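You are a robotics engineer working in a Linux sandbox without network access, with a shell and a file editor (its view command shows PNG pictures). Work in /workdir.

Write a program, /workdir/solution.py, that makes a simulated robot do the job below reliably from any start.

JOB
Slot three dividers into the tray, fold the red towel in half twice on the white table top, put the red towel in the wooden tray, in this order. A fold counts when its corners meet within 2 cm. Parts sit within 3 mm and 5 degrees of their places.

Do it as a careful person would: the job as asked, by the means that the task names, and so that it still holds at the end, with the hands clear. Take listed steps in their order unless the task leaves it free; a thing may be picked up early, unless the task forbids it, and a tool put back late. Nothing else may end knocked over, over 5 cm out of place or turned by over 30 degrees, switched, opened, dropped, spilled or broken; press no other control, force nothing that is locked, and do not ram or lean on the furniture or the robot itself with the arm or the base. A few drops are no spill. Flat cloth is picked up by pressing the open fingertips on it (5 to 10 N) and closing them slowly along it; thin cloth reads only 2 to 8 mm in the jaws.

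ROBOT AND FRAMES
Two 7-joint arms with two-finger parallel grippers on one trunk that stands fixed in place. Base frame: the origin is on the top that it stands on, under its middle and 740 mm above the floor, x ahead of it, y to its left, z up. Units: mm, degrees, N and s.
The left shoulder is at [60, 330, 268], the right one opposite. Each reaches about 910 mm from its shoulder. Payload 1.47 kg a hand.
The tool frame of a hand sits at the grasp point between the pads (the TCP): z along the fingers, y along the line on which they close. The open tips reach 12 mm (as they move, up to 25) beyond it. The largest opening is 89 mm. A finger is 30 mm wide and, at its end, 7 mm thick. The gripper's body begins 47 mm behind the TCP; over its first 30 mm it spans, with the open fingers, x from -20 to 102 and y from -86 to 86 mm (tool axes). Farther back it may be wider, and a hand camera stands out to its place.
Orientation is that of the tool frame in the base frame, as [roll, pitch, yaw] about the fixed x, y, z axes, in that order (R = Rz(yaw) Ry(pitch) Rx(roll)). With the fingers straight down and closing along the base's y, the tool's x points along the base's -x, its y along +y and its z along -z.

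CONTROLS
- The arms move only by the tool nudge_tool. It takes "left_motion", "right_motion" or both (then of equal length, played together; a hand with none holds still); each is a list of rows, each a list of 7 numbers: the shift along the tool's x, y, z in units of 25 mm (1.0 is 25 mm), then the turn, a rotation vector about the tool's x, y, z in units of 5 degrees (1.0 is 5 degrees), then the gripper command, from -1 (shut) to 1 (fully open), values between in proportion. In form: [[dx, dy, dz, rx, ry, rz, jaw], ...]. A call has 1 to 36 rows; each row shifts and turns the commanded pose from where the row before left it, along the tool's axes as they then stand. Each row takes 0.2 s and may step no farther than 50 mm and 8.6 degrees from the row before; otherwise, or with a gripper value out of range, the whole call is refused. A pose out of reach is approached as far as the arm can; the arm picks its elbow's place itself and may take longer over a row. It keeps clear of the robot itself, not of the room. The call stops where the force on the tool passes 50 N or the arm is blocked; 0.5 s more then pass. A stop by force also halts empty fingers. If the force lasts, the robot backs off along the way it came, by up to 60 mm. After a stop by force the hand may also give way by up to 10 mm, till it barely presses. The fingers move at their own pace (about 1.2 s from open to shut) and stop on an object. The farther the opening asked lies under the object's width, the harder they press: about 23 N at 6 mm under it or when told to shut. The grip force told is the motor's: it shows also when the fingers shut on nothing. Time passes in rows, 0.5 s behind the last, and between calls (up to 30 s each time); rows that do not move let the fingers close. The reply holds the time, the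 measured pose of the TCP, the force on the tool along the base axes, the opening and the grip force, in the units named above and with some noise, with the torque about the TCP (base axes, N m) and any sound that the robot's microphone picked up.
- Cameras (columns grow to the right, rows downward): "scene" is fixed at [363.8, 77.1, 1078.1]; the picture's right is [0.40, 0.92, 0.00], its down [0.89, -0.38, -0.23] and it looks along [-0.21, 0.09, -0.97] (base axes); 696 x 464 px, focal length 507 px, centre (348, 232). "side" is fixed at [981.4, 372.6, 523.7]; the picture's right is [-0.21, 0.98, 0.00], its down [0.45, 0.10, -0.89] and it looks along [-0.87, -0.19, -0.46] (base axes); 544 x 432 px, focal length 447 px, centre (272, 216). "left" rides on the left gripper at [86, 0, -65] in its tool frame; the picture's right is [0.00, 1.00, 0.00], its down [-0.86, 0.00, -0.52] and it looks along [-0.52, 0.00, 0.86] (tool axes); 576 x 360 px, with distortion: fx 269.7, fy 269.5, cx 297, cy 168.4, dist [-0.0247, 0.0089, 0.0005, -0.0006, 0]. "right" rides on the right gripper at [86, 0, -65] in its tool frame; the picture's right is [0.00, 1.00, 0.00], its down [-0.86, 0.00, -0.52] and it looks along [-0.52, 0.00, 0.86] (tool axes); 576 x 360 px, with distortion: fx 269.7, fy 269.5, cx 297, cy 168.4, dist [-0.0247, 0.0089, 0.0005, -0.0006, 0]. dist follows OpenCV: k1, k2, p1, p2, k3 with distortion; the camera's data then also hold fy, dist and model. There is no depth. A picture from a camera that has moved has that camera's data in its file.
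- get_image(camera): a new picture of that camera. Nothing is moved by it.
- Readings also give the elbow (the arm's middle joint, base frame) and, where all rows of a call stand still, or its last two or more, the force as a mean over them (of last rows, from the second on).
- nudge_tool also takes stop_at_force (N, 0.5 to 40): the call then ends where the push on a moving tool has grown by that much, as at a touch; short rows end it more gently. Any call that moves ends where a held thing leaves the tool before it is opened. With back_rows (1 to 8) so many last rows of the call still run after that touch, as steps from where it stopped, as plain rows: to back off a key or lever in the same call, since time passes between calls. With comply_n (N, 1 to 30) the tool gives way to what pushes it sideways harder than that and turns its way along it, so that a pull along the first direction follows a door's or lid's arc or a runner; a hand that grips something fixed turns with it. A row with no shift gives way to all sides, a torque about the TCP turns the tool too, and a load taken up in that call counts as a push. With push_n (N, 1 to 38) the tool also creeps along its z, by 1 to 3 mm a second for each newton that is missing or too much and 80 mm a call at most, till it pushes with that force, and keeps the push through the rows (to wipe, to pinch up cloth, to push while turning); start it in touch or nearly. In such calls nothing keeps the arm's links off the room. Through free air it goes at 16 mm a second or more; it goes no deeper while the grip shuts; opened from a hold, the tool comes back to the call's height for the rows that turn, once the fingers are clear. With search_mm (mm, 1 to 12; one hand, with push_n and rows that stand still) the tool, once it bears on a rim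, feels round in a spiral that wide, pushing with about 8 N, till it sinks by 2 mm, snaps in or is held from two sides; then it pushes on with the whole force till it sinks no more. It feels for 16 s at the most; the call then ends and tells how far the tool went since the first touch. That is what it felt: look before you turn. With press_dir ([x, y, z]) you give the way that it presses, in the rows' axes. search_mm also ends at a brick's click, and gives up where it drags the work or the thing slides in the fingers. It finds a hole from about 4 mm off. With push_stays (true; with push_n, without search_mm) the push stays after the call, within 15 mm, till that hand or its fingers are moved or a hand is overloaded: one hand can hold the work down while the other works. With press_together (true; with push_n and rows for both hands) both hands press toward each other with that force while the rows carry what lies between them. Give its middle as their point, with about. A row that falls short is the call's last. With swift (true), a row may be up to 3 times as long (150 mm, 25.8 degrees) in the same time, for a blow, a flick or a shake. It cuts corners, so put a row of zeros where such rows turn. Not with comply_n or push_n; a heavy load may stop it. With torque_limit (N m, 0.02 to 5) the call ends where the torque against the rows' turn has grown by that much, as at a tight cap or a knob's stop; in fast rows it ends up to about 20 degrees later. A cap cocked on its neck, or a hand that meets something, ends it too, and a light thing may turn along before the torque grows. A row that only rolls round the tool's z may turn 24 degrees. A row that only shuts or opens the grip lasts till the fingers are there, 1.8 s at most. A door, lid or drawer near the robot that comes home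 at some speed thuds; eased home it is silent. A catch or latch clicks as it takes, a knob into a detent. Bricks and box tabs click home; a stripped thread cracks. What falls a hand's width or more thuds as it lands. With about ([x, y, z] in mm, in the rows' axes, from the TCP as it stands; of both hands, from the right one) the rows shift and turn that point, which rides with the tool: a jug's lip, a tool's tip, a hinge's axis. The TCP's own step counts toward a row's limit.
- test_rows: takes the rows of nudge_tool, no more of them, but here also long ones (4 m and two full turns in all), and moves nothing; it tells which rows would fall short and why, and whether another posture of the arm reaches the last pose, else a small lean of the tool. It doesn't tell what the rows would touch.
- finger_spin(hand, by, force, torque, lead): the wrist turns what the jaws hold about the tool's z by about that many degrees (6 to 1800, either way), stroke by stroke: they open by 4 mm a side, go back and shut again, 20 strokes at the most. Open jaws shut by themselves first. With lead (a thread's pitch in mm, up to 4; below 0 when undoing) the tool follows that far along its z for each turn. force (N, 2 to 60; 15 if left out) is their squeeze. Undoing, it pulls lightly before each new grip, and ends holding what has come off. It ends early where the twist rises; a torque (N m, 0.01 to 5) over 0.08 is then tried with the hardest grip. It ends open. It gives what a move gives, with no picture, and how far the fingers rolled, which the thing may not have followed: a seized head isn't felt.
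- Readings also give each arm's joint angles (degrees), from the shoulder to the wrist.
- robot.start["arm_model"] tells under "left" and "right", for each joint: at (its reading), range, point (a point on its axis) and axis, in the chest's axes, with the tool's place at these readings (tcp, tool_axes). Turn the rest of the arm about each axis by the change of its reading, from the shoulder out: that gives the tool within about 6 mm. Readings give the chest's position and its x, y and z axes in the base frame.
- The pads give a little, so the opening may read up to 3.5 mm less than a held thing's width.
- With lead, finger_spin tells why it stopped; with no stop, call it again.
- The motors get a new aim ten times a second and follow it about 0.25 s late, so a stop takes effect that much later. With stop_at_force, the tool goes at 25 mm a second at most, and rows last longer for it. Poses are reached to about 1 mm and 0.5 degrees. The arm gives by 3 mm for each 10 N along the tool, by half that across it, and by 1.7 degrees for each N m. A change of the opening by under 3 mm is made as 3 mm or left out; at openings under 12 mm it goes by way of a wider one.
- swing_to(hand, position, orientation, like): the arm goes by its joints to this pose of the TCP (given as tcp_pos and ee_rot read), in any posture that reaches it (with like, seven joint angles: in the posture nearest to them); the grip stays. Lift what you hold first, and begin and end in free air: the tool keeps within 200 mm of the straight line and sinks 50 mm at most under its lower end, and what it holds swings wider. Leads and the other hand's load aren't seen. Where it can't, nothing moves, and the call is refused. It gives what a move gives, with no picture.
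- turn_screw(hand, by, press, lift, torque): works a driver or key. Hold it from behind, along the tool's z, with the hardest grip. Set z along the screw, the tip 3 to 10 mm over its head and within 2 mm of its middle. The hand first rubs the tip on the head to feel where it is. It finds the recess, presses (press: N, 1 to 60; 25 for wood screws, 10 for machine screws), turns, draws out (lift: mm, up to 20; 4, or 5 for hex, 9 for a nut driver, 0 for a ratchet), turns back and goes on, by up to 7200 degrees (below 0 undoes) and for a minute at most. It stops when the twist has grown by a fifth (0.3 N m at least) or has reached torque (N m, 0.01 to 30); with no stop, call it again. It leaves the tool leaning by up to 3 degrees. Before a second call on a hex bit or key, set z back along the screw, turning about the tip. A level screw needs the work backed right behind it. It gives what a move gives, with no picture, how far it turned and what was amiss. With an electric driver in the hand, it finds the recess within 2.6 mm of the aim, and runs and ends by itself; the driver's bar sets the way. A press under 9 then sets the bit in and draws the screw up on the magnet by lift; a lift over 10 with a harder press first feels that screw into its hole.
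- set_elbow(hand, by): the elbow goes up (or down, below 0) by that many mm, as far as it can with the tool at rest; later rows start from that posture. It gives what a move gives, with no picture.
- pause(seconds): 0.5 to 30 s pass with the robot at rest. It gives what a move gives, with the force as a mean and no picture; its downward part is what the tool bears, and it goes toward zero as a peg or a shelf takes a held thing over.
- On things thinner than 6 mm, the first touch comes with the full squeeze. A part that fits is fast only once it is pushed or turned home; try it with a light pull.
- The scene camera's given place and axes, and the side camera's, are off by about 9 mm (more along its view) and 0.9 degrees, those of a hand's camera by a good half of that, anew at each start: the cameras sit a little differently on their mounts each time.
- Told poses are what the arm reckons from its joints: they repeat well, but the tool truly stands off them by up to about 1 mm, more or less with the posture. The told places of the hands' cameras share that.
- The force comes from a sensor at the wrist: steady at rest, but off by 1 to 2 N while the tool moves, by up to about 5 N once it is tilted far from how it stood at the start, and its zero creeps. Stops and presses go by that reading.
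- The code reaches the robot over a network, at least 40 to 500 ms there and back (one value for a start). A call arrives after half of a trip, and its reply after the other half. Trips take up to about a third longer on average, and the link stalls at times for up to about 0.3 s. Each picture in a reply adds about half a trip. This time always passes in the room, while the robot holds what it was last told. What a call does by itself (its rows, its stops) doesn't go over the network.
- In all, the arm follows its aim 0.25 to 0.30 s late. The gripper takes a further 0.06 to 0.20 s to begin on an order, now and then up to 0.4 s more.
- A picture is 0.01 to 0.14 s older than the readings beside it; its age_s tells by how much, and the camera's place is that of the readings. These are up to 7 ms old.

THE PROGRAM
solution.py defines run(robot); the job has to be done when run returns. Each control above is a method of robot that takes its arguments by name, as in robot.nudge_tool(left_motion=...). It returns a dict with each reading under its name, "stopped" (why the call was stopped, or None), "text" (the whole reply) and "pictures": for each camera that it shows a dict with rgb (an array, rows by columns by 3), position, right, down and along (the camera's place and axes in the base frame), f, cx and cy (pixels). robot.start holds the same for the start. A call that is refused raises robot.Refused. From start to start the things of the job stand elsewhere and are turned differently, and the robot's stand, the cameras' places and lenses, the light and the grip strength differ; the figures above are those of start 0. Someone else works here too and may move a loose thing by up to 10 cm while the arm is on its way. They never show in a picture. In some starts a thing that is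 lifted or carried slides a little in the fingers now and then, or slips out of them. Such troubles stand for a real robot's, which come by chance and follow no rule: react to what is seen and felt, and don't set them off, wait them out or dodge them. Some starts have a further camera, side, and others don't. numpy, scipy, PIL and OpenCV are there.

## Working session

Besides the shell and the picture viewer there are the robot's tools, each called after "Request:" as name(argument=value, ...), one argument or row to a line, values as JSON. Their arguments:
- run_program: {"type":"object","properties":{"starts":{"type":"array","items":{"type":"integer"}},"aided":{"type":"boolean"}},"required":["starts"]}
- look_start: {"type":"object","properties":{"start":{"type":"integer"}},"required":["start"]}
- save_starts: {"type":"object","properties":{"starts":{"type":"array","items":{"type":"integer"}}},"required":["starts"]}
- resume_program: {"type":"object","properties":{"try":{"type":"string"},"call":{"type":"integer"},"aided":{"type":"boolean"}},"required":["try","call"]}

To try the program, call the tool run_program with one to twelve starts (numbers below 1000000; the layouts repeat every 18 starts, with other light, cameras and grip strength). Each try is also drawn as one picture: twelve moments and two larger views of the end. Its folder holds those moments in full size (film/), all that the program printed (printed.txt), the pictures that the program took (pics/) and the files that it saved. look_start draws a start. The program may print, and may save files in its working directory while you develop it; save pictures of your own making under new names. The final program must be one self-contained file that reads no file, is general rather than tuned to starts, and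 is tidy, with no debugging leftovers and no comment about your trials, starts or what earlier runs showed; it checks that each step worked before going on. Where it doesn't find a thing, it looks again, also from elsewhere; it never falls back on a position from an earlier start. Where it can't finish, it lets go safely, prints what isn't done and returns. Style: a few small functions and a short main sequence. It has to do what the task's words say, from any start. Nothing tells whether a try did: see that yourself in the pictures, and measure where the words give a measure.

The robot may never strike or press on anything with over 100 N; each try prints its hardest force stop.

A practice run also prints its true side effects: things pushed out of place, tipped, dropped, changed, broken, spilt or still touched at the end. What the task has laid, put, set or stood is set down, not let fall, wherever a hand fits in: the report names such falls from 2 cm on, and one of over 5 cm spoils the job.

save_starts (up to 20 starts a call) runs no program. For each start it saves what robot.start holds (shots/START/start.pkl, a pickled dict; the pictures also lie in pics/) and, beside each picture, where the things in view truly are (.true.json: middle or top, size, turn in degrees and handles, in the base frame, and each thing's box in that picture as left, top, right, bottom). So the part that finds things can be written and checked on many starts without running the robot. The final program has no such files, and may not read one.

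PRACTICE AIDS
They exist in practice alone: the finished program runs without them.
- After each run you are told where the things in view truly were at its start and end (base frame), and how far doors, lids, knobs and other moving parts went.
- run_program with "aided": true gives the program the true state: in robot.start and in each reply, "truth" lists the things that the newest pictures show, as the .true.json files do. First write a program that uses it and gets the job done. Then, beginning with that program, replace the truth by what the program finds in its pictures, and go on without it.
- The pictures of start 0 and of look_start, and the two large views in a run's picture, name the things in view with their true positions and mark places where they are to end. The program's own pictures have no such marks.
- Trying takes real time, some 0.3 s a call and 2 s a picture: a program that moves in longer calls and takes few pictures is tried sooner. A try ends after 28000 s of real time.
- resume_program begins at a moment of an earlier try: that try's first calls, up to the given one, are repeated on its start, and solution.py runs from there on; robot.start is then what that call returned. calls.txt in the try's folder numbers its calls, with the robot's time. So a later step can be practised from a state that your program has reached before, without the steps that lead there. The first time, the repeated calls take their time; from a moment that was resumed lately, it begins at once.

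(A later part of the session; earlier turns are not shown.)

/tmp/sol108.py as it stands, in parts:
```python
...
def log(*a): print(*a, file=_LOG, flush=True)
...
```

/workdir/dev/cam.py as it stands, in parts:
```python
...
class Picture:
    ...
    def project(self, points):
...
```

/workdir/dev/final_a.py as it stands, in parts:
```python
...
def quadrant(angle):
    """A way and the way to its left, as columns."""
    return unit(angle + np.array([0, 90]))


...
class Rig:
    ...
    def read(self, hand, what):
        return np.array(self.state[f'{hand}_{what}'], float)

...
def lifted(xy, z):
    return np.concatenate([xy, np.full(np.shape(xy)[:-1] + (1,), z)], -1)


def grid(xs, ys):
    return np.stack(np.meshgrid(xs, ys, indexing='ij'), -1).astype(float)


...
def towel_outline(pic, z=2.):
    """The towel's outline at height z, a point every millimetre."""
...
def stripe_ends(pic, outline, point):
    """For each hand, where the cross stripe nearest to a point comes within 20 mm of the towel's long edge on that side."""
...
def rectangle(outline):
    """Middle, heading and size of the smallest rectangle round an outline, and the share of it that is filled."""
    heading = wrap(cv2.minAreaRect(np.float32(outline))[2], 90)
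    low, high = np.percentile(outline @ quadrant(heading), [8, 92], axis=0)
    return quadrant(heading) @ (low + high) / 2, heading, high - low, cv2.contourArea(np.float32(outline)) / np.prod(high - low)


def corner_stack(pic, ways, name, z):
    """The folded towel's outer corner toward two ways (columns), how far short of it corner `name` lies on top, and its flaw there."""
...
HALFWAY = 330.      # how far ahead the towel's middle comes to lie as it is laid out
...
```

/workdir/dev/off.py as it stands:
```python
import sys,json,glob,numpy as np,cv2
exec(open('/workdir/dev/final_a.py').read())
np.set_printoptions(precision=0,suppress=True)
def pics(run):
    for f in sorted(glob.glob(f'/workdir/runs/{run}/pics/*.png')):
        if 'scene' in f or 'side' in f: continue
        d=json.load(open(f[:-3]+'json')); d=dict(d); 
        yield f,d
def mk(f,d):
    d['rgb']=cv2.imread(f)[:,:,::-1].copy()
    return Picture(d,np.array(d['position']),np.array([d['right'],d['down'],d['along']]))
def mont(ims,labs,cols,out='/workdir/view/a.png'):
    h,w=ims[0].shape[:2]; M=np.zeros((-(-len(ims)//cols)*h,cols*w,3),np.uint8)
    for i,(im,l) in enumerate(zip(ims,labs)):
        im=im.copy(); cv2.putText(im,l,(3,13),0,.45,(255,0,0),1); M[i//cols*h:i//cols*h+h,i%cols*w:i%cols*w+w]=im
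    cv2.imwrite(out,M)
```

```bash
cd /workdir; cat dev/off2.py; echo ----; cat dev/off3.py; echo ---; python dev/st.py '127*'; ls runs | grep -E '^1[23][0-9]' | tr '\n' ' '
```

```text
exec(open('/workdir/dev/off.py').read())
sel=[]
for s,ns in ((37,'333 344 384 424 464 543 729 832'),(38,'175 181 251 314 355 435 514 576'),(47,'421 503 589 647 799 836 898 728'),(46,'529 569 652 874 921 1009 1060 1099')):
    for n in ns.split():
        f=[f for f in glob.glob(f'/workdir/runs/134_start{s}/pics/{n}_*.png') if 'scene' not in f][0]; sel.append((f,f'{s} '+f.split('/')[-1][:-4]))
mont([cv2.resize(cv2.imread(f),(384,240),interpolation=cv2.INTER_AREA) for f,l in sel],[l for f,l in sel],4)
P={f.split('/')[-1][:3]:mk(f,d) for f,d in list(pics('134_start42'))[-3:]}
ps=list(P.values()); pic=ps[0]
spot,heading,width=spot_divider(pic,np.array([205,115.]),260,[],.004); print(spot,heading,width)
fits = [fit_divider(ps, pic.hit(pic.project(np.r_[spot, 30]), z)[0], attitude(heading, 0, roll), (22, 12, 6, 3, 2), [.02] * 6 + [9]) for z in (5, 30, 55) for roll in (-45, 0, 45, 90)]
for f in sorted(fits,key=lambda f:-f.share)[:4]: print(f.middle,angles_of(f.axes),round(f.share,2),best_grasp(-1,f))
----
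exec(open('/workdir/dev/off.py').read())
ims=[];labs=[]
for s,n in ((36,261),(38,709),(40,297),(41,225),(39,283),(43,252),(47,1020),(44,772),(46,278),(47,228)):
    side=1 if s%18 in (0,3,8,9,10,13,17) else -1
    L={int(f.split('/')[-1].split('_')[0]):(f,d) for f,d in pics(f'134_start{s}')}
    n=min((k for k in L if abs(L[k][1]['position'][0]-460)<5 and abs(L[k][1]['position'][2]-450)<9),key=lambda k:abs(k-n))
    pic=mk(*L[n])
    xy=grid(np.linspace(580,80,500),np.linspace(340,-40,380)*side)
    px=np.float32(pic.project(lifted(xy,2)))
    im=cv2.remap(pic.data['rgb'][:,:,::-1],px[...,0],px[...,1],cv2.INTER_CUBIC)
    ims.append(np.uint8(np.clip(im*(215/np.percentile(pic.data['rgb'],92)),0,255))); labs.append(f'{s} {n}')
mont(ims,labs,5)
---
== 18 A top None
  SETBACK a divider was missed 39.0 21
  SETBACK a divider was missed 109.5 57
  Traceback (most recent call last):
== 20 B top 0
  table  657.0 (  2 -31 22) ( 15  -3 19) ( 15  -6  6) z4 8 sp 34/31 top 31.0 |  7.30 [215.2 160.6] 0.97 [ 435.4 -208.6] [ 7.5 15. ] 0.96
  table  698.1 (  8 -17 10) ( 16   0 14) ( 15  -7  4) z4 7 sp 19/19 top 23.0 |  7.25 [214.5 163.3] 0.98 [ 438.2 -211.8] [ 6.6 17.8] 0.41
  table  714.0 (  8 -15 11) ( 16   1 15) ( 15  -6  4) z4 7 sp 18/18 top 23.0 |  7.04 [214.7 163.7] 0.98 [ 439.2 -213.3] [ 5.2 19.3] 0.40
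  TRAY   767.8 ( 20  -4 16) ( 10   1 31) ( 10   1 14) z4 11 sp 22/20 top 62.0 |  -11.97 [160. 161.8] 0.91 [ 209.9 -655.1] [-1. 13.5] 0.75
  Traceback (most recent call last):
== 22 B top 2
  SETBACK a divider slid in the fingers 137.6 90
  table  523.6 (  4 -21 16) (  7  -8 18) (  8  -1  3) z4 1 sp 26/21 top 30.0 |  2.49 [208.2 157.5] 0.98 [ 434.5 -209. ] [ 2. 14.9] 0.64
  table  561.7 (  7 -13 12) (  8  -1  9) (  8   0  3) z4 1 sp 18/15 top 17.0 |  -3.48 [207.4 156.3] 0.98 [ 432.3 -235.3] [ 1.9 11.9] 0.47
  TRAY   613.7 ( -6  -3 19) (  5   4 14) (  5   6  9) z4 7 sp 17/14 top 37.0 |  0.95 [196. 156.9] 0.98 [ 230.6 -630.9] [11.7 9.4] 0.60
  STOWED True 613.7 345
== 23 B top None
  SETBACK the towel slipped or was out of reach 391.0 212
  SETBACK the towel slipped or was out of reach 435.7 236
  Traceback (most recent call last):
== 25 B top None
  SETBACK the hand did not reach the towel 309.1 180
  SETBACK the towel slipped or was out of reach 549.7 326
  Traceback (most recent call last):
== 27 A top 2
  SETBACK a divider was missed 72.4 44
  SETBACK a divider slid in the fingers 112.5 68
  table  651.8 ( -4 -19 25) ( -2   5 18) (  0   1  8) z4 1 sp 31/24 top 25.0 |  -5.24 [205.4 157.8] 0.97 [433.9 202.7] [-1.5 10.5] 1.17
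  table  691.6 (  1  -5 12) (  1   8 11) (  1   1  6) z4 1 sp 13/13 top 19.0 |  -5.52 [204.8 159.9] 0.98 [436.3 202.5] [-1. 13.5] 0.41
  table  707.0 (  0  -4 11) (  1   8 11) (  1   1  6) z4 1 sp 13/12 top 20.0 |  -8.07 [206.1 158.5] 0.97 [437.1 201.5] [-1.5 12. ] 0.57
  TRAY   759.0 ( -1  13 16) ( -5  22 16) (-10  19 11) z4 7 sp 24/23 top 39.0 |  5.02 [189.7 161.9] 0.97 [365. 633.1] [-0.8 10.6] 0.32
  STOWED True 759.0 420
== 28 A top 2
  table  552.5 ( -1 -22 24) (  2  11 10) (  5  -3  2) z4 1 sp 36/33 top 26.0 |  -6.38 [206.4 158.5] 0.97 [433.2 206.6] [ 1. 15.] 0.98
  table  591.4 (  2  -2 11) (  5  13  6) (  5  -2  3) z4 1 sp 16/15 top 22.0 |  -7.51 [207.2 161.4] 0.97 [436.5 211.9] [ 1. 13.5] 0.33
  table  607.2 (  1  -1 10) (  4  12  6) (  4  -2  3) z4 1 sp 14/14 top 22.0 |  -6.39 [205.9 161. ] 0.97 [435.8 213.5] [ 0. 13.5] 0.35
  TRAY   660.1 (  9  -3 14) (  3  13 11) (  3   2 10) z4 7 sp 17/17 top 34.0 |  5.49 [194.2 165.3] 0.96 [360.1 645.8] [-1.7 18.2] 0.35
  STOWED True 660.1 361
== 30 B top 0
  table  604.9 (  8 -44 28) ( 21   4 10) ( 23 -13  2) z4 1 sp 53/50 top 30.0 |  6.69 [211.2 169.8] 0.96 [ 442.5 -214.2] [ 6. 24.] 1.27
  table  644.5 ( 18 -18 14) ( 27   5 11) ( 24 -14  1) z4 2 sp 29/28 top 32.0 |  8.93 [210.6 166.3] 0.97 [ 447.6 -233.3] [ 0.7 21. ] 0.55
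  table  659.8 ( 18 -17 15) ( 27   5 10) ( 23 -14  1) z4 2 sp 29/27 top 32.0 |  9.82 [210.4 167.3] 0.97 [ 447.5 -232.6] [ 0.7 21. ] 0.51
  TRAY   711.7 ( 19 -10 25) ( 15  20 17) ( 15   4  9) z4 7 sp 31/30 top 37.0 |  -3.57 [203.7 169.9] 0.96 [ 227.8 -647.5] [ 4.5 24. ] 1.17
  STOWED True 711.7 383
== 32 B top 2
  SETBACK a divider was missed 85.2 47
  SETBACK a divider was missed by the other hand 260.3 131
  table  652.2 ( 14 -14 25) ( 14   5 18) ( 25  10  1) z4 3 sp 36/27 top 27.0 |  3.33 [208.9 157.4] 0.98 [ 434.4 -207.8] [ 6. 13.5] 1.18
  table  694.1 ( 19   1 12) ( 22  14 15) ( 25  10  1) z4 3 sp 29/27 top 17.0 |  3.90 [206.4 158.8] 0.98 [ 435.7 -208.7] [ 4.5 15. ] 0.43
  table  710.9 ( 19   0 12) ( 22  13 15) ( 25  10  1) z4 2 sp 29/27 top 17.0 |  3.13 [206.7 159.2] 0.97 [ 434.6 -208.7] [ 3.6 16.4] 0.41
  table  746.5 ( 11   1 11) ( 22  13 15) ( 25  10  1) z4 3 sp 28/27 top 22.0 |  3.23 [205.7 156.9] 0.98 [ 439.4 -207.7] [12.5 14.6] 0.56
  TRAY   794.5 ( -3   4 19) (  0  13 30) (  7  16 15) z4 15 sp 20/17 top 56.0 |  5.07 [140.8 166. ] 0.91 [ 188. -630.4] [13.5 15. ] 1.63
  Traceback (most recent call last):
== 33 B top 2
  table  480.6 ( -2 -34 21) (  4  -2 15) (  5   2  3) z4 1 sp 41/37 top 23.0 |  -0.00 [208.3 157. ] 0.98 [ 432. -218.] [ 5.6 12.2] 1.02
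  table  519.6 (  0 -15 18) (  5   1 11) (  5   2  3) z4 1 sp 23/18 top 18.0 |  0.0 [206.3 157.8] 0.97 [ 432.6 -217. ] [ 1.9 11.9] 0.56
  table  554.6 ( -6 -14 18) (  5   1 12) (  5   2  3) z4 1 sp 25/19 top 21.0 |  0.0 [204. 153.8] 0.98 [ 440. -215.] [12.4 10.1] 0.81
  TRAY   601.7 (-17  -2 24) (  1   6 16) ( -3   8  7) z4 7 sp 24/20 top 49.0 |  -0.78 [190. 159.3] 0.95 [ 203.5 -635.3] [13.8 8.5] 1.72
  STOWED True 601.7 333
== 34 B top 2
  table  560.6 (  8 -30 20) ( 18  -7 14) ( 18  -9  1) z4 1 sp 36/31 top 28.0 |  3.82 [212.1 161.3] 0.97 [ 443.5 -212. ] [ 9. 21.] 0.50
  table  607.9 ( 10 -24 12) ( 20  -5 12) ( 19  -9  1) z4 1 sp 28/26 top 26.0 |  4.68 [210. 162.8] 0.97 [ 443. -212.5] [ 9. 21.] 0.48
  table  626.5 ( 10 -25 11) ( 20  -6 12) ( 18 -10  1) z4 1 sp 29/27 top 26.0 |  4.92 [210.4 163. ] 0.97 [ 443.8 -212.3] [ 6.8 22.3] 0.48
  table  666.8 (  6 -24  9) ( 20  -6 12) ( 19 -10  1) z4 1 sp 26/25 top 25.0 |  2.90 [206.4 161.7] 0.96 [ 442.3 -213.5] [14.2 20.5] 0.40
  table  696.2 (  5 -24 12) ( 21  -6 12) ( 20 -10  1) z4 1 sp 27/25 top 29.0 |  2.84 [196.5 160.3] 0.97 [ 436.6 -214.7] [16.5 19.5] 0.44
  table  726.3 (  3 -23 11) ( 20  -6 12) ( 19  -9  1) z4 1 sp 25/24 top 28.0 |  3.62 [196.9 161.7] 0.96 [ 433.8 -214.4] [16.5 21. ] 0.37
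  table  755.7 (  4 -23 12) ( 21  -5 11) ( 20  -9  1) z4 1 sp 26/25 top 38.0 |  3.24 [183.6 163.7] 0.93 [ 431.7 -215.7] [17.3 20.1] 0.36
  SETBACK the folded towel was not caught 755.7 361
  Traceback (most recent call last):
== 35 A top 0
  SETBACK a divider slipped 48.1 24
  SETBACK a divider was missed 197.5 93
  table  728.0 (  0 -11 23) (  5  10 12) (  2   4  3) z4 1 sp 25/22 top 25.0 |  -3.95 [210.1 162.7] 0.97 [422.2 210.8] [ 1.5 13.5] 0.67
  table  775.9 (  4  -2 10) (  7  11  8) (  3   5  3) z4 1 sp 15/13 top 22.0 |  -3.44 [210.1 165.3] 0.98 [423.9 217.5] [ 1.5 12. ] 0.40
  table  795.0 (  4  -2 10) (  6  11  9) (  3   5  3) z4 1 sp 15/13 top 22.0 |  -3.43 [210.4 164.7] 0.98 [424.2 217.8] [-1.1 12. ] 0.44
  TRAY   857.3 (  6  -2 16) (  4  11 15) (  0   8  9) z4 7 sp 14/13 top 32.0 |  0.00 [207. 167.] 0.97 [369.8 633. ] [ 0.5 15. ] 0.37
  STOWED True 857.3 413
120_start8 121_start8 122_start8 123_start8 124_start8 125_start8 126_start8 127_start18 127_start20 127_start22 127_start23 127_start25 127_start27 127_start28 127_start30 127_start32 127_start33 127_start34 127_start35 129_start33 130_start33 131_start33 132_start33 133_start33 134_start36 134_start37 134_start38 134_start39 134_start40 134_start41 134_start42 134_start43 134_start44 134_start45 134_start46 134_start47 
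```

```bash
cd /workdir; ls runs/134_start36; tail -c 1500 runs/134_start36/printed.txt; for f in runs/134_start36/*.txt runs/134_start36/*.json; do echo $f; done; grep -l -i corners runs/134_start36/* 2>/dev/null
```

```text
calls.txt
film
film.png
pics
printed.txt
solution.py
126 s: looking over the dividers again (a divider was missed).
runs/134_start36/calls.txt
runs/134_start36/printed.txt
runs/134_start36/*.json
runs/134_start36/solution.py
```

```bash
cd /workdir; cat > dev/off4.py <<'EOF'
exec(open('/workdir/dev/off.py').read())
ims=[];labs=[]
for run in sorted(glob.glob('/workdir/runs/134_*'))+sorted(glob.glob('/workdir/runs/127_*')):
    run=run.split('/')[-1]; s=int(run.split('start')[1])
    side=1 if s%18 in (0,3,8,9,10,13,17) else -1
    for f,d in pics(run):
        p=d['position']
        if abs(p[0]-380)<6 and abs(p[2]-360)<9 and abs(p[1]-150*side)<8:
            pic=mk(f,d)
            o=towel_outline(pic,3); c,h,sz,fl=rectangle(o)
            ways=quadrant(h)*[1,side]
            cn=c+ways@sz/2
            xy=cn+grid(np.linspace(30,-90,240),np.linspace(30,-90,240))@ways.T
            px=np.float32(pic.project(lifted(xy,3)))
            im=cv2.remap(pic.data['rgb'][:,:,::-1],px[...,0],px[...,1],cv2.INTER_CUBIC)
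            ims.append(np.uint8(np.clip(im*(215/np.percentile(pic.data['rgb'],92)),0,255))); labs.append(f"{run[:3]} {s}{'AB'[side<0]} {f.split('/')[-1][:4]} {sz[0]:.0f}x{sz[1]:.0f}")
print(len(ims))
mont(ims,labs,7)
EOF
python dev/off4.py
```

```text
22
```

View /workdir/view/a.png

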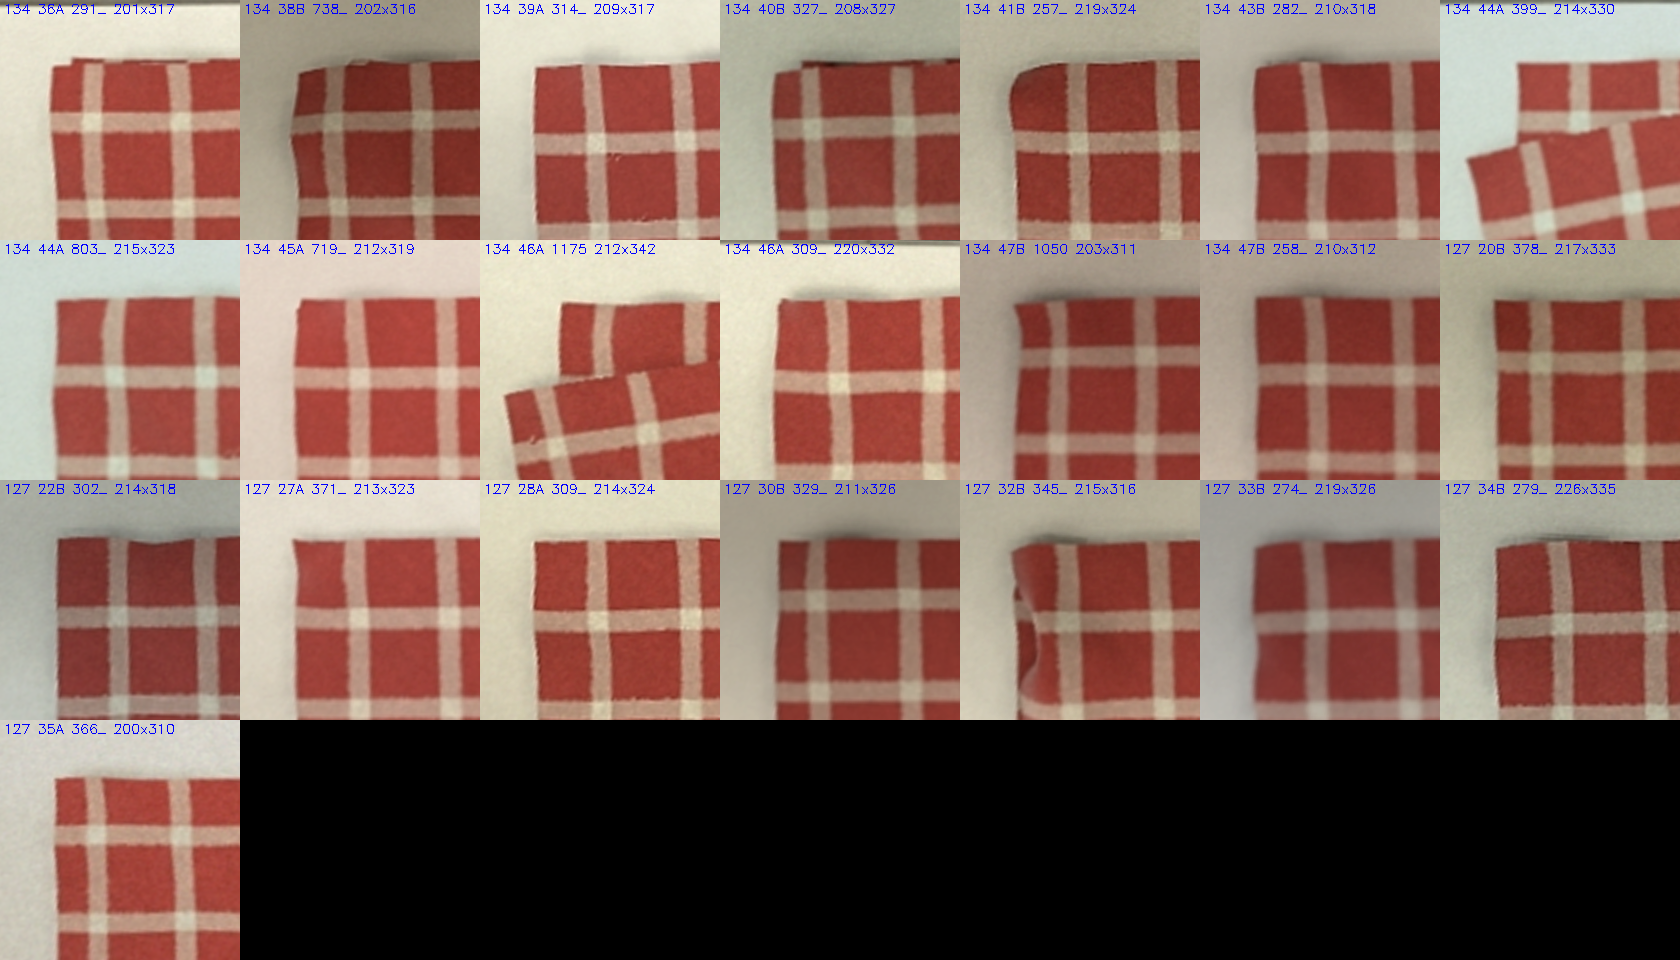

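```bash
cd /workdir; cat > dev/st2.py <<'EOF'
import re,sys,glob,numpy as np
np.set_printoptions(precision=0,suppress=True,linewidth=200)
for d in sorted(glob.glob('/workdir/runs/'+sys.argv[1])):
    s=int(d.split('start')[1]); side=1 if s%18 in (0,3,8,9,10,13,17) else -1
    L=open(d+'/log.txt').read().split('\n'); names=None; on=False
    for i,l in enumerate(L):
        if l.startswith('names'):
            names=eval(re.search(r'{.*}',l)[0]); print('==',s,'AB'[side<0],names); on=True
            top=names['right' if side>0 else 'left']; order=[top,3-top,(top+2)%4,top^1]
        if on and l.startswith(('ends','rect')): print('   ',re.sub(r'(\.\d)\d+',r'\1',l)[:150])
        m=re.search(r'T #(\d+) ([\w ]+?) t ([\d.]+).*?(\[\[.*?\]\])',l)
        if m and on:
            C=np.array(eval(m[4]),float)[order]*[1,side,1]
            print('  ',m[1],m[2][:10].ljust(10),m[3],' '.join('(%3d %3d %3d)'%tuple(x) for x in C))
        if l.startswith('rect'): on=False
EOF
python dev/st2.py '127*'
```

```text
== 20 B {'right': 1, 'left': 0}
   44 curtain    526.1 (556   0 412) (549   7  44) (548 329  55) (566 309 424)
   45 firstfold  545.0 (226  -1  12) (553  18   1) (530 342   6) (188 316  10)
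    ends {'left': array([342.8, -27. ]), 'right': array([ 322.1, -299. ])} -4.3 317.8
   46 double     582.2 (515  -9  29) (515 -10  24) (537 312  27) (502 312  26)
   47 secondfold 600.4 (406   1   1) (420   1   1) (403 325   8) (393 324   6)
    rect [ 307.9 -156.2] -2.9 [209.4 322.4] 0.9
== 22 B {'left': 2, 'right': 3}
   38 curtain    387.2 (575  -5 429) (538  -8  60) (541 310  54) (540 310 420)
   39 firstfold  407.8 (208 -12   2) (481  -5   1) (481 317   1) (126 281   1)
    ends {'left': array([333.2, -18. ]), 'right': array([ 331.5, -289. ])} -0.3 316.0
   40 double     459.4 (509 -12  24) (510  -8  26) (515 315  27) (511 309  24)
   41 secondfold 476.5 (383  -4   6) (411  -4  14) (409 321   2) (407 314   1)
    rect [ 303.8 -153. ] -1.3 [217.4 323.5] 0.9
== 27 A {'left': 3, 'right': 2}
   42 curtain    525.6 (550  11 419) (542   0  61) (546 314  55) (560 309 420)
   43 firstfold  544.0 (144  15   5) (442  19 -101) (457 338 -82) (181 312   4)
    ends {'left': array([318.6, 292. ]), 'right': array([337.9,  21. ])} 4.0 316.7
   44 double     583.9 (516  -5  28) (520  -8  26) (530 316  24) (499 312  24)
   45 secondfold 602.6 (410  -4   1) (413  -5   4) (410 319   9) (410 318   1)
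    rect [306.5 152.6] 0.6 [212.7 322.1] 0.9
== 28 A {'left': 3, 'right': 2}
   34 curtain    420.6 (559   3 410) (528   1  49) (572 304  56) (570 286 423)
   35 firstfold  440.4 (229  -6   3) (450  22 -107) (476 335 -79) (205 310   3)
    ends {'left': array([317.3, 296. ]), 'right': array([339.5,  24. ])} 4.6 317.9
   36 double     483.5 (521  -9  29) (529  -7  24) (543 308  26) (498 308  28)
   37 secondfold 501.5 (408   0   1) (413   2  11) (395 325   5) (394 323   1)
    rect [300.  154.5] 3.3 [212.9 322.6] 0.9
== 30 B {'right': 1, 'left': 0}
   42 curtain    467.4 (551  12 416) (554  42  56) (524 341  95) (543 291 387)
   43 firstfold  485.6 (247   0   6) (539  43   1) (492 364   2) (213 298   2)
    ends {'left': array([330.4, -32.8]), 'right': array([ 289.3, -301.4])} -8.6 316.6
   44 double     532.1 (505  -9  28) (508  -5  30) (506 312  24) (494 305  30)
   45 secondfold 550.0 (405   0   1) (419   3   1) (404 326   1) (393 323   1)
    rect [ 308.6 -157.3] -2.4 [208.5 322.2] 0.9
== 32 B {'left': 2, 'right': 3}
   44 curtain    526.3 (572   2 423) (556  -2  58) (533 305  57) (552 302 425)
   45 firstfold  545.7 (119  -1   1) (488   5   5) (537 294   1) (163 304   1)
    ends {'left': array([335.3, -20. ]), 'right': array([ 333.2, -290. ])} -0.4 315.0
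   46 double     578.9 (510  -9  24) (513  -4  33) (516 314  25) (520 303  35)
   47 secondfold 597.4 (414   1   1) (407   7   3) (397 326   5) (385 311  10)
    rect [ 303.5 -155.2] -2.8 [217.2 320.3] 0.9
== 33 B {'left': 2, 'right': 3}
   35 curtain    348.1 (573  -3 427) (559   0  58) (525 307  60) (539 310 422)
   36 firstfold  368.4 (200 -12   2) (556   2   1) (492 315   1) (132 285   1)
    ends {'left': array([335.2, -20. ]), 'right': array([ 335.1, -287. ])} -0.0 312.0
   37 double     405.9 (507 -14  25) (521  -9  24) (519 315  28) (514 311  25)
   38 secondfold 423.9 (411  -5   1) (421   1   1) (401 325   2) (398 321   1)
    rect [ 304.1 -155.2] -2.7 [216.1 321.7] 0.9
== 34 B {'left': 2, 'right': 3}
   32 curtain    415.1 (575  -3 428) (561   0  57) (520 307  57) (542 312 418)
   33 firstfold  437.0 (217  -5   3) (501  -1   1) (469 280   1) (125 298   1)
    ends {'left': array([332.3, -17. ]), 'right': array([ 330., -289.])} -0.5 317.0
   34 double     484.1 (514 -10  25) (516 -11  26) (518 312  27) (509 311  25)
   35 secondfold 504.2 (408  -1   1) (419  -1   1) (401 324   2) (396 321   1)
    rect [ 303.3 -155.1] -2.4 [218.4 323.3] 0.9
== 35 A {'right': 0, 'left': 1}
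   47 curtain    582.3 (574  -1 426) (535   0  57) (514 310  57) (534 311 429)
   48 firstfold  604.5 (123   0   1) (449   1 -108) (441 321 -108) (131 317   2)
    ends {'left': array([347.1, 294. ]), 'right': array([346.5,  21. ])} -0.1 318.0
   49 double     652.2 (505  -8  25) (515  -8  25) (522 315  24) (511 311  29)
   50 secondfold 672.6 (416   0   1) (417   3   5) (400 327   2) (397 323   1)
    rect [304.3 155.6] 3.2 [207.1 321.7] 0.9
```

```bash
cd /workdir; cat > dev/off4.py <<'EOF'
exec(open('/workdir/dev/off.py').read())
ims=[];labs=[]
for run in sorted(glob.glob('/workdir/runs/134_*')):
    run=run.split('/')[-1]; s=int(run.split('start')[1])
    side=1 if s%18 in (0,3,8,9,10,13,17) else -1
    for f,d in pics(run):
        p=d['position']
        if abs(p[0]-380)<6 and abs(p[2]-360)<9 and abs(p[1]-150*side)<8:
            pic=mk(f,d)
            o=towel_outline(pic,3); c,h,sz,fl=rectangle(o)
            ways=quadrant(h)*[1,side]
            cn=c+ways@sz/2
            xy=cn+grid(np.linspace(20,-60,184),np.linspace(20,-345,840))@ways.T
            px=np.float32(pic.project(lifted(xy,3)))
            im=cv2.remap(pic.data['rgb'][:,:,::-1],px[...,0],px[...,1],cv2.INTER_CUBIC)
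            ims.append(np.uint8(np.clip(im*(215/np.percentile(pic.data['rgb'],92)),0,255))); labs.append(f"{run[:3]} {s}{'AB'[side<0]} {f.split('/')[-1][:4]} {sz[0]:.0f}x{sz[1]:.0f} {h:.1f}")
print(len(ims))
mont(ims,labs,2)
EOF
python dev/off4.py; for s in 36 40 41; do grep -n -m3 -E '^ *(2[2-9][0-9]|3[0-3][0-9]) .*pause' runs/134_start$s/calls.txt; done
```

```text
13
235:235 492.1 s pause
244:244 528.1 s pause
269:269 592.0 s pause
```

View /workdir/view/a.png

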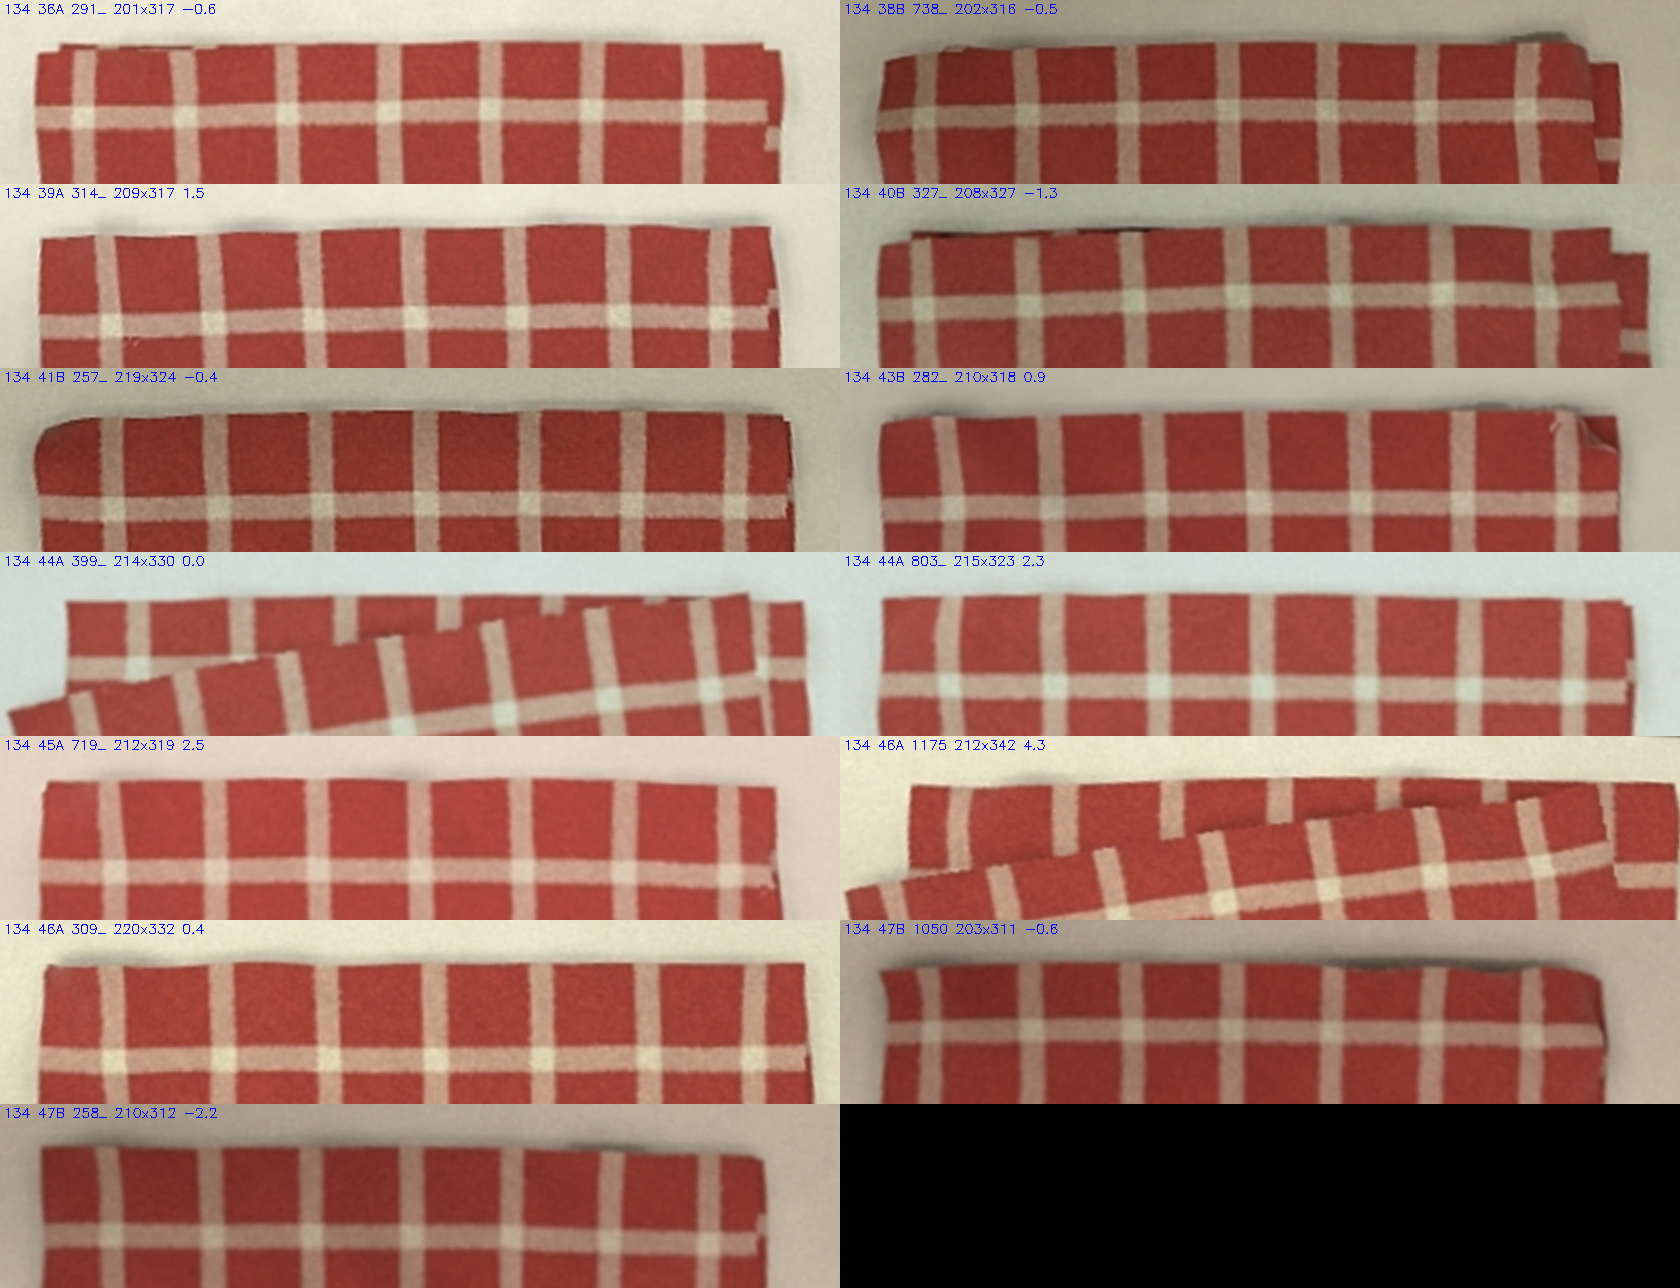

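```bash
cd /workdir; cat > dev/off5.py <<'EOF'
exec(open('/workdir/dev/off.py').read())
np.set_printoptions(precision=1,suppress=True)
for run in sorted(glob.glob('/workdir/runs/134_*'))+sorted(glob.glob('/workdir/runs/127_*'))+sorted(glob.glob('/workdir/runs/1[23][0-39]_start33')):
    run=run.split('/')[-1]; s=int(run.split('start')[1])
    side=1 if s%18 in (0,3,8,9,10,13,17) else -1
    for f,d in pics(run):
        p=d['position']
        if abs(p[0]-380)<6 and abs(p[2]-360)<9 and abs(p[1]-150*side)<8:
            pic=mk(f,d)
            o=towel_outline(pic,3); c,h,sz,fl=rectangle(o)
            ways=quadrant(h)*[1,side]
            res=[(top,corner_stack(pic,ways,(top+2)%4,4),corner_stack(pic,ways*[1,-1],3-top,4)) for top in (0,2)]
            top,n,fa=min(res,key=lambda r:r[1][2]+r[2][2]+(np.linalg.norm(r[1][1])+np.linalg.norm(r[2][1]))/30)
            gap=[np.linalg.norm(o-x[0],axis=1).min() for x in (n,fa)]
            print(run,'AB'[side<0],f.split('/')[-1][:4],'top',top,'near',n[1],round(n[2],2),'far',fa[1],round(fa[2],2),'gap',np.array(gap),sz,round(fl,3))
EOF
python dev/off5.py; sed -n 15,60p runs/134_start42/calls.txt | tr '\n' ';'
```

```text
134_start36 A 291_ top 0 near [3.  0.1] 0.47 far [-1.5  9. ] 0.36 gap [4.9 4.4] [201.2 317.3] 0.986
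134_start38 B 738_ top 0 near [ 0.1 -1.5] 0.68 far [-1.1 10.5] 0.52 gap [ 7.  10.5] [201.9 316.4] 0.982
134_start39 A 314_ top 2 near [ 0.1 -1.5] 0.29 far [0. 3.] 0.45 gap [2.1 3.1] [209.3 317.5] 0.984
134_start40 B 327_ top 0 near [ 4.5 -1.3] 0.41 far [-2.5 15.1] 0.47 gap [ 6.6 11.6] [208.3 327.5] 0.967
134_start41 B 257_ top 2 near [-0.1  3. ] 0.38 far [1.5 4.5] 0.33 gap [7.2 4.4] [219.4 324.1] 0.985
134_start43 B 282_ top 2 near [ 1.6 -1.4] 0.45 far [1.5 3. ] 0.42 gap [3.6 4. ] [210.4 318.4] 0.987
134_start44 A 399_ top 0 near [ 1.7 24.7] 1.76 far [ 6.8 15.7] 0.87 gap [0.6 3.7] [214.  330.2] 0.975
134_start44 A 803_ top 2 near [-1.5 -1.5] 0.48 far [0. 6.] 0.47 gap [1.2 4. ] [215.3 322.7] 0.986
134_start45 A 719_ top 2 near [1.5 0.1] 0.42 far [0. 0.] 0.48 gap [3.3 2.2] [211.9 319.2] 0.986
134_start46 A 1175 top 2 near [23.5 14.3] 1.26 far [-4.5 -1.3] 1.83 gap [1.9 3.2] [211.7 342. ] 0.98
134_start46 A 309_ top 2 near [2.9 1.6] 0.42 far [1.5 3. ] 0.4 gap [2.7 1.4] [220.3 332. ] 0.988
134_start47 B 1050 top 0 near [-1.5  0. ] 0.52 far [0. 0.] 0.62 gap [2.9 5.8] [202.5 311. ] 0.983
134_start47 B 258_ top 2 near [ 0.1 -1.5] 0.51 far [-0.1  3. ] 0.57 gap [1.4 3.1] [210.  311.6] 0.983
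127_start20 B 378_ top 0 near [1.5 4.5] 0.53 far [0.  1.5] 0.46 gap [0.7 1.8] [216.5 333.4] 0.988
127_start22 B 302_ top 2 near [0. 0.] 0.42 far [1.3 3.1] 0.57 gap [2.1 4.5] [214.5 318. ] 0.988
127_start27 A 371_ top 2 near [0. 0.] 0.36 far [0.  1.5] 0.42 gap [0.2 2.3] [213.3 323. ] 0.989
127_start28 A 309_ top 2 near [1.4 1.6] 0.26 far [0. 3.] 0.35 gap [1.3 1.6] [213.7 323.8] 0.99
127_start30 B 329_ top 0 near [ 3.1 -1.4] 0.57 far [0.  1.5] 0.33 gap [2.6 2.9] [211.5 326.2] 0.988
127_start32 B 345_ top 2 near [ 0.1 -3. ] 0.79 far [1.4 3.1] 0.47 gap [3.5 7.6] [214.6 316.4] 0.988
127_start33 B 274_ top 2 near [0. 0.] 0.43 far [0.  7.5] 0.47 gap [4.1 7.1] [219.2 326.3] 0.988
127_start34 B 279_ top 2 near [2.9 1.6] 0.33 far [1.5 4.5] 0.49 gap [3.5 3.4] [226.2 334.7] 0.989
127_start35 A 366_ top 0 near [ 0.1 -1.5] 0.62 far [-3.   1.5] 0.59 gap [1.2 2.8] [200.1 310.5] 0.989
129_start33 B 281_ top 2 near [0.  1.5] 0.42 far [0. 6.] 0.48 gap [4.  4.3] [218.5 323.7] 0.99
130_start33 B 284_ top 2 near [1.5 0.1] 0.43 far [0. 6.] 0.47 gap [4.3 4.2] [219.1 324.6] 0.986
131_start33 B 282_ top 2 near [0. 0.] 0.44 far [0. 6.] 0.47 gap [3.6 5.2] [217.9 323.7] 0.988
132_start33 B 280_ top 2 near [1.5 0.1] 0.41 far [0. 6.] 0.46 gap [3.9 4.8] [218.  323.7] 0.988
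133_start33 B 280_ top 2 near [1.5 0.1] 0.46 far [0. 6.] 0.48 gap [3.7 4.3] [218.5 323.5] 0.989
15 24.1 s swing_to;16 24.2 s get_image;17 26.5 s swing_to;18 26.7 s get_image;19 28.5 s swing_to;20 30.6 s nudge_tool;21 33.0 s nudge_tool;22 34.5 s nudge_tool;23 36.5 s nudge_tool;24 38.7 s nudge_tool;25 41.4 s swing_to;26 44.1 s swing_to;27 44.3 s get_image;28 47.8 s swing_to;29 50.5 s swing_to;30 50.7 s get_image;31 53.7 s swing_to;32 53.9 s get_image;33 56.1 s swing_to;34 56.3 s get_image;35 57.9 s swing_to;36 58.1 s get_image;37 63.0 s swing_to;38 65.1 s swing_to;39 67.7 s swing_to;40 69.3 s swing_to;41 70.7 s nudge_tool;42 73.1 s nudge_tool;43 74.0 s nudge_tool;44 76.0 s nudge_tool;45 77.7 s nudge_tool;46 80.3 s nudge_tool;47 82.2 s swing_to;48 84.3 s swing_to;49 86.9 s swing_to;50 87.1 s get_image;51 89.7 s swing_to;52 91.5 s swing_to;53 91.7 s get_image;54 93.9 s swing_to;55 94.1 s get_image;56 95.9 s swing_to;57 97.8 s nudge_tool;58 100.9 s nudge_tool;59 102.6 s nudge_tool;60 104.9 s nudge_tool;
```

```bash
cd /workdir; sed -n 1,400p dev/lib1.py | grep -n -A22 -E 'def (grip|shift|move|swing|look|holds|park|stand_clear)\b' | head -190; cat dev/mk.sh; grep -n -A14 'def resumed' dev/*.py | head -30
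```

```text
98:    def holds(self, hand):
99-        return self.jaw[hand] == 0 and self.read(hand, 'gripper_width') > .45 and self.read(hand, 'grasp_force') > 1
100-
101-    def holders(self):
102-        return [hand for hand in HANDS if self.holds(hand)]
103-
104-    def axes(self, hand):
105-        return Rotation.from_euler('xyz', self.read(hand, 'ee_rot'), degrees=True).as_matrix()
106-
107-    def pose(self, hand):
108-        """[x, y, z, heading, pitch, roll]"""
109-        return pose_of(hand, self.read(hand, 'tcp_pos'), self.axes(hand))
110-
111-    def polar(self, hand, pose):
112-        v = pose[:2] - SHOULDER[hand]
113-        return np.array([np.hypot(*v), bearing(v), pose[2], wrap(pose[3] - bearing(v)), *pose[4:]])
114-
115-    def path(self, hand, goal, arc, n):
116-        a, b = self.polar(hand, self.pose(hand)), self.polar(hand, goal)
117-        s = np.linspace(0, 1, n + 1)[:, None]
118-        q = a + (b - a) * s
119-        xy = SHOULDER[hand] + q[:, :1] * unit(q[:, 1]).T if arc else self.pose(hand)[:2] * (1 - s) + goal[:2] * s
120-        return np.c_[xy, q[:, 2], q[:, 1] + q[:, 3], q[:, 4:]]
--
139:    def move(self, goals, step=45., arc=False, **options):
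140-        """Move hands to their goals together, straight or round their shoulders; tells whether they got there."""
141-        goals = {hand: full(goal) for hand, goal in goals.items()}
142-        for _ in range(3):
143-            legs = np.concatenate([np.diff(self.path(hand, goal, arc, 20), axis=0) for hand, goal in goals.items()])
144-            n = int(20 * max(np.linalg.norm(legs[:, :3], axis=1).max() / step, np.abs(legs[:, 3:]).sum(1).max() / 7.5)) + 1
145-            holding = self.holders()
146-            stopped = self.follow({hand: self.path(hand, goal, arc, n)[1:] for hand, goal in goals.items()}, **options)
147-            if not stopped or 'left the tool' not in stopped or self.holders() != holding:
148-                break
149-        return not stopped and all(np.linalg.norm(self.pose(hand)[:3] - goal[:3]) < 15 for hand, goal in goals.items())
150-
151:    def shift(self, hand, z, step=30., **options):
152-        pose = self.pose(hand)
153-        pose[2] = z
154-        return self.move({hand: pose}, step, **options)
155-
156-    def posture(self, hand, pose):
157-        """Joint angles for a pose, with the elbow in the upright plane through the shoulder."""
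158-        model = self.robot.start['arm_model'][hand]
159-        points, axes = np.array(model['point']), np.array(model['axis'])
160-        target = pose[:3] - self.robot.start['chest position']
161-
162-        def miss(free):
163-            turns = Rotation.from_rotvec(axes * (np.insert(free, 2, 0) - model['at'])[:, None], degrees=True).as_matrix()
164-            p, R = np.array(model['tcp']), np.array(model['tool_axes']).T
165-            for point, turn in zip(points[::-1], turns[::-1]):
166-                p, R = point + turn @ (p - point), turn @ R
167-            return np.r_[p - target, 100 * (R - tool_axes(hand, pose)).ravel()]
168-
169-        sign = -axes[0, 2]
170-        _, azimuth, _, twist = self.polar(hand, pose)[:4]
171-        return np.insert(least_squares(miss, [-sign * azimuth, -10, 130, 0, 60, sign * twist]).x, 2, 0)
172-
173:    def swing(self, hand, goal, spin=0.):
174-        """Go to a pose by the joints, or straight in from the free middle; `spin` turns the shoulder under an upright upper arm."""
175-        def reached(pose):
176-            angles = Rotation.from_matrix(tool_axes(hand, pose)).as_euler('xyz', degrees=True)
177-            like = self.posture(hand, pose) + spin * np.array([1, 0, -1, 0, 0, 0, 0])
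178-            try:
179-                return self.call('swing_to', hand=hand, position=pose[:3].tolist(), orientation=angles.tolist(), like=like.tolist())
180-            except Setback:
181-                log('REFUSED', hand, pose) #D
182-                return None
183-
184-        goal = full(goal)
185-        sweep = abs(self.polar(hand, goal)[1] - self.polar(hand, self.pose(hand))[1])
186-        if not all(map(reached, self.path(hand, goal, True, int(sweep // 70) + 1)[1:])):
187-            if goal[1] * SIDE[hand] < 0:
188-                reached(np.r_[270, .35 * goal[1], max(goal[2], 170), goal[3:]])
189-            self.move({hand: goal}, arc=goal[1] * SIDE[hand] > 0, stop_at_force=10)
190-
191:    def grip(self, openings, rows=1, drift=(0., 0.), roll=0., **options):
192-        """Set the jaws, while the hands shift by `drift` on the level and the fingers swing that way by `roll`."""
193-        motions = {}
194-        for hand, opening in openings.items():
195-            shift = np.r_[drift, 0] @ self.axes(hand) / 25 / rows
196-            steps = np.linspace(self.jaw[hand], opening, rows + 1)[1:]
197-            motions[f'{hand}_motion'] = [np.r_[shift, roll * np.sign(shift[1]) / 5 / rows, 0, 0, 2 * s / OPEN - 1].tolist() for s in steps]
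198-            self.jaw[hand] = opening
199-        return self.call('nudge_tool', **motions, **options)['stopped']
200-
201-    def calibrate(self):
202-        """Park the hands and find out how their cameras sit."""
203-        for hand in sorted(HANDS, key=lambda hand: -SIDE[hand] * self.pose(hand)[1]):
204-            self.park(hand)
205-            self.mount[hand] = find_mount([shot['pictures'][hand] for shot in (self.robot.start, self.call('get_image', camera=hand))])[0]
206-
207-    def picture(self, hand):
208-        data = self.call('get_image', camera=hand)['pictures'][hand]
209-        tool, mount = np.array([data['right'], data['down'], data['along']]).T @ LENS_AXES, self.mount[hand]
210-        return Picture(data, self.read(hand, 'tcp_pos') + tool @ (LENS_AT + mount[:3]), LENS_AXES @ (tool @ turn(mount[3:])).T)
211-
212:    def look(self, hand, spot, height, heading=0., pitch=12.):
213-        """Picture from `height` above `spot`, between the open fingers."""
214-        if self.jaw[hand] != OPEN:
215-            self.grip({hand: OPEN})
216-        self.swing(hand, [*(np.r_[spot[:2], height] - attitude(heading, pitch) @ LENS_AT), heading, pitch])
217-        return self.picture(hand)
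218-
219:    def park(self, hand):
220-        self.swing(hand, [*(SHOULDER[hand] + 300 * unit(30 * SIDE[hand])), 400, 0, 10])
221-
222:    def stand_clear(self, hand):
223-        """Park with the upper arm upright, which leaves the most room beside the arm's foot."""
224-        pose = [*(SHOULDER[hand] + 460 * unit(20 * SIDE[hand])), 440, 20 * SIDE[hand]]
225-        if np.linalg.norm(self.pose(hand)[:3] - pose[:3]) > 10:
226-            self.swing(hand, pose, 85 * SIDE[hand])
#!/bin/bash
cd /workdir; cat dev/lib1.py dev/cam.py dev/tv.py dev/dv.py dev/dbg.py $(for f in "$@"; do echo dev/$f.py; done) > solution.py; python3 -m py_compile solution.py && python3 -m pyflakes solution.py 2>/dev/null | grep undefined
dev/dbg.py:24:def resumed(robot):
dev/dbg.py-25-    g = Rig(robot); start = int(__import__('os').getcwd().split('start')[-1])
dev/dbg.py-26-    S0 = pickle.load(open(f'/workdir/shots/{start}/start.pkl', 'rb'))
dev/dbg.py-27-    robot.start['arm_model'] = S0['arm_model']
dev/dbg.py-28-    g.mount = {h: find_mount([S0['pictures'][h]])[0] for h in HANDS}
dev/dbg.py-29-    g.jaw = {h: (0 if g.read(h, 'grasp_force') > 5 else float(g.read(h, 'gripper_width'))) for h in HANDS}
dev/dbg.py-30-    return g
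dev/dbg.py-31-_call = Rig.call
dev/dbg.py-32-def _logged(self, name, **args):
dev/dbg.py-33-    _C[0] += 1
dev/dbg.py-34-    r = _call(self, name, **args)
dev/dbg.py-35-    if 'truth' in r: self.truth = r['truth']
dev/dbg.py-36-    for h in HANDS:
dev/dbg.py-37-        if h + '_elbow' in r and r[h + '_elbow'][0] < -160: log('ELBOW', name, h, r[h + '_elbow'], [int(v) for v in r[h + '_joint angles']])
dev/dbg.py-38-    if r.get('stopped') and 'as was asked' not in r['stopped']: log('STOP', r.get('t'), r['stopped'][:150])
```

```bash
cd /workdir; cat > dev/off6.py <<'EOF'
exec(open('/workdir/dev/off.py').read())
ims=[];labs=[]
for s,n in ((36,291),(38,738),(40,327),(47,1050),(41,257),(44,399),(46,1175),(44,803),(39,314),(43,282)):
    side=1 if s%18 in (0,3,8,9,10,13,17) else -1
    L={int(f.split('/')[-1].split('_')[0]):(f,d) for f,d in pics(f'134_start{s}')}
    m=max(k for k in L if k<n)
    pic=mk(*L[m]); o=towel_outline(pic)
    ends=stripe_ends(pic,o,np.array([HALFWAY,o[np.abs(o[:,0]-HALFWAY)<30,1].mean()]))
    xy=grid(np.linspace(580,80,500),np.linspace(340,-40,380)*side)
    px=np.float32(pic.project(lifted(xy,2)))
    im=cv2.remap(pic.data['rgb'][:,:,::-1],px[...,0],px[...,1],cv2.INTER_CUBIC)
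    im=np.uint8(np.clip(im*(215/np.percentile(pic.data['rgb'],92)),0,255))
    for e in ends.values():
        u,v=int(340-e[1]*side),int(580-e[0]); cv2.circle(im,(u,v),3,(255,0,0),-1)
        for k in (-23,23): cv2.line(im,(u-15,v+k),(u+15,v+k),(0,255,0),1)
    ims.append(im); labs.append(f'{s} {m} '+' '.join(f'{e[0]:.0f}' for e in ends.values()))
mont(ims,labs,5)
EOF
python dev/off6.py
```

```text
(no output)
```

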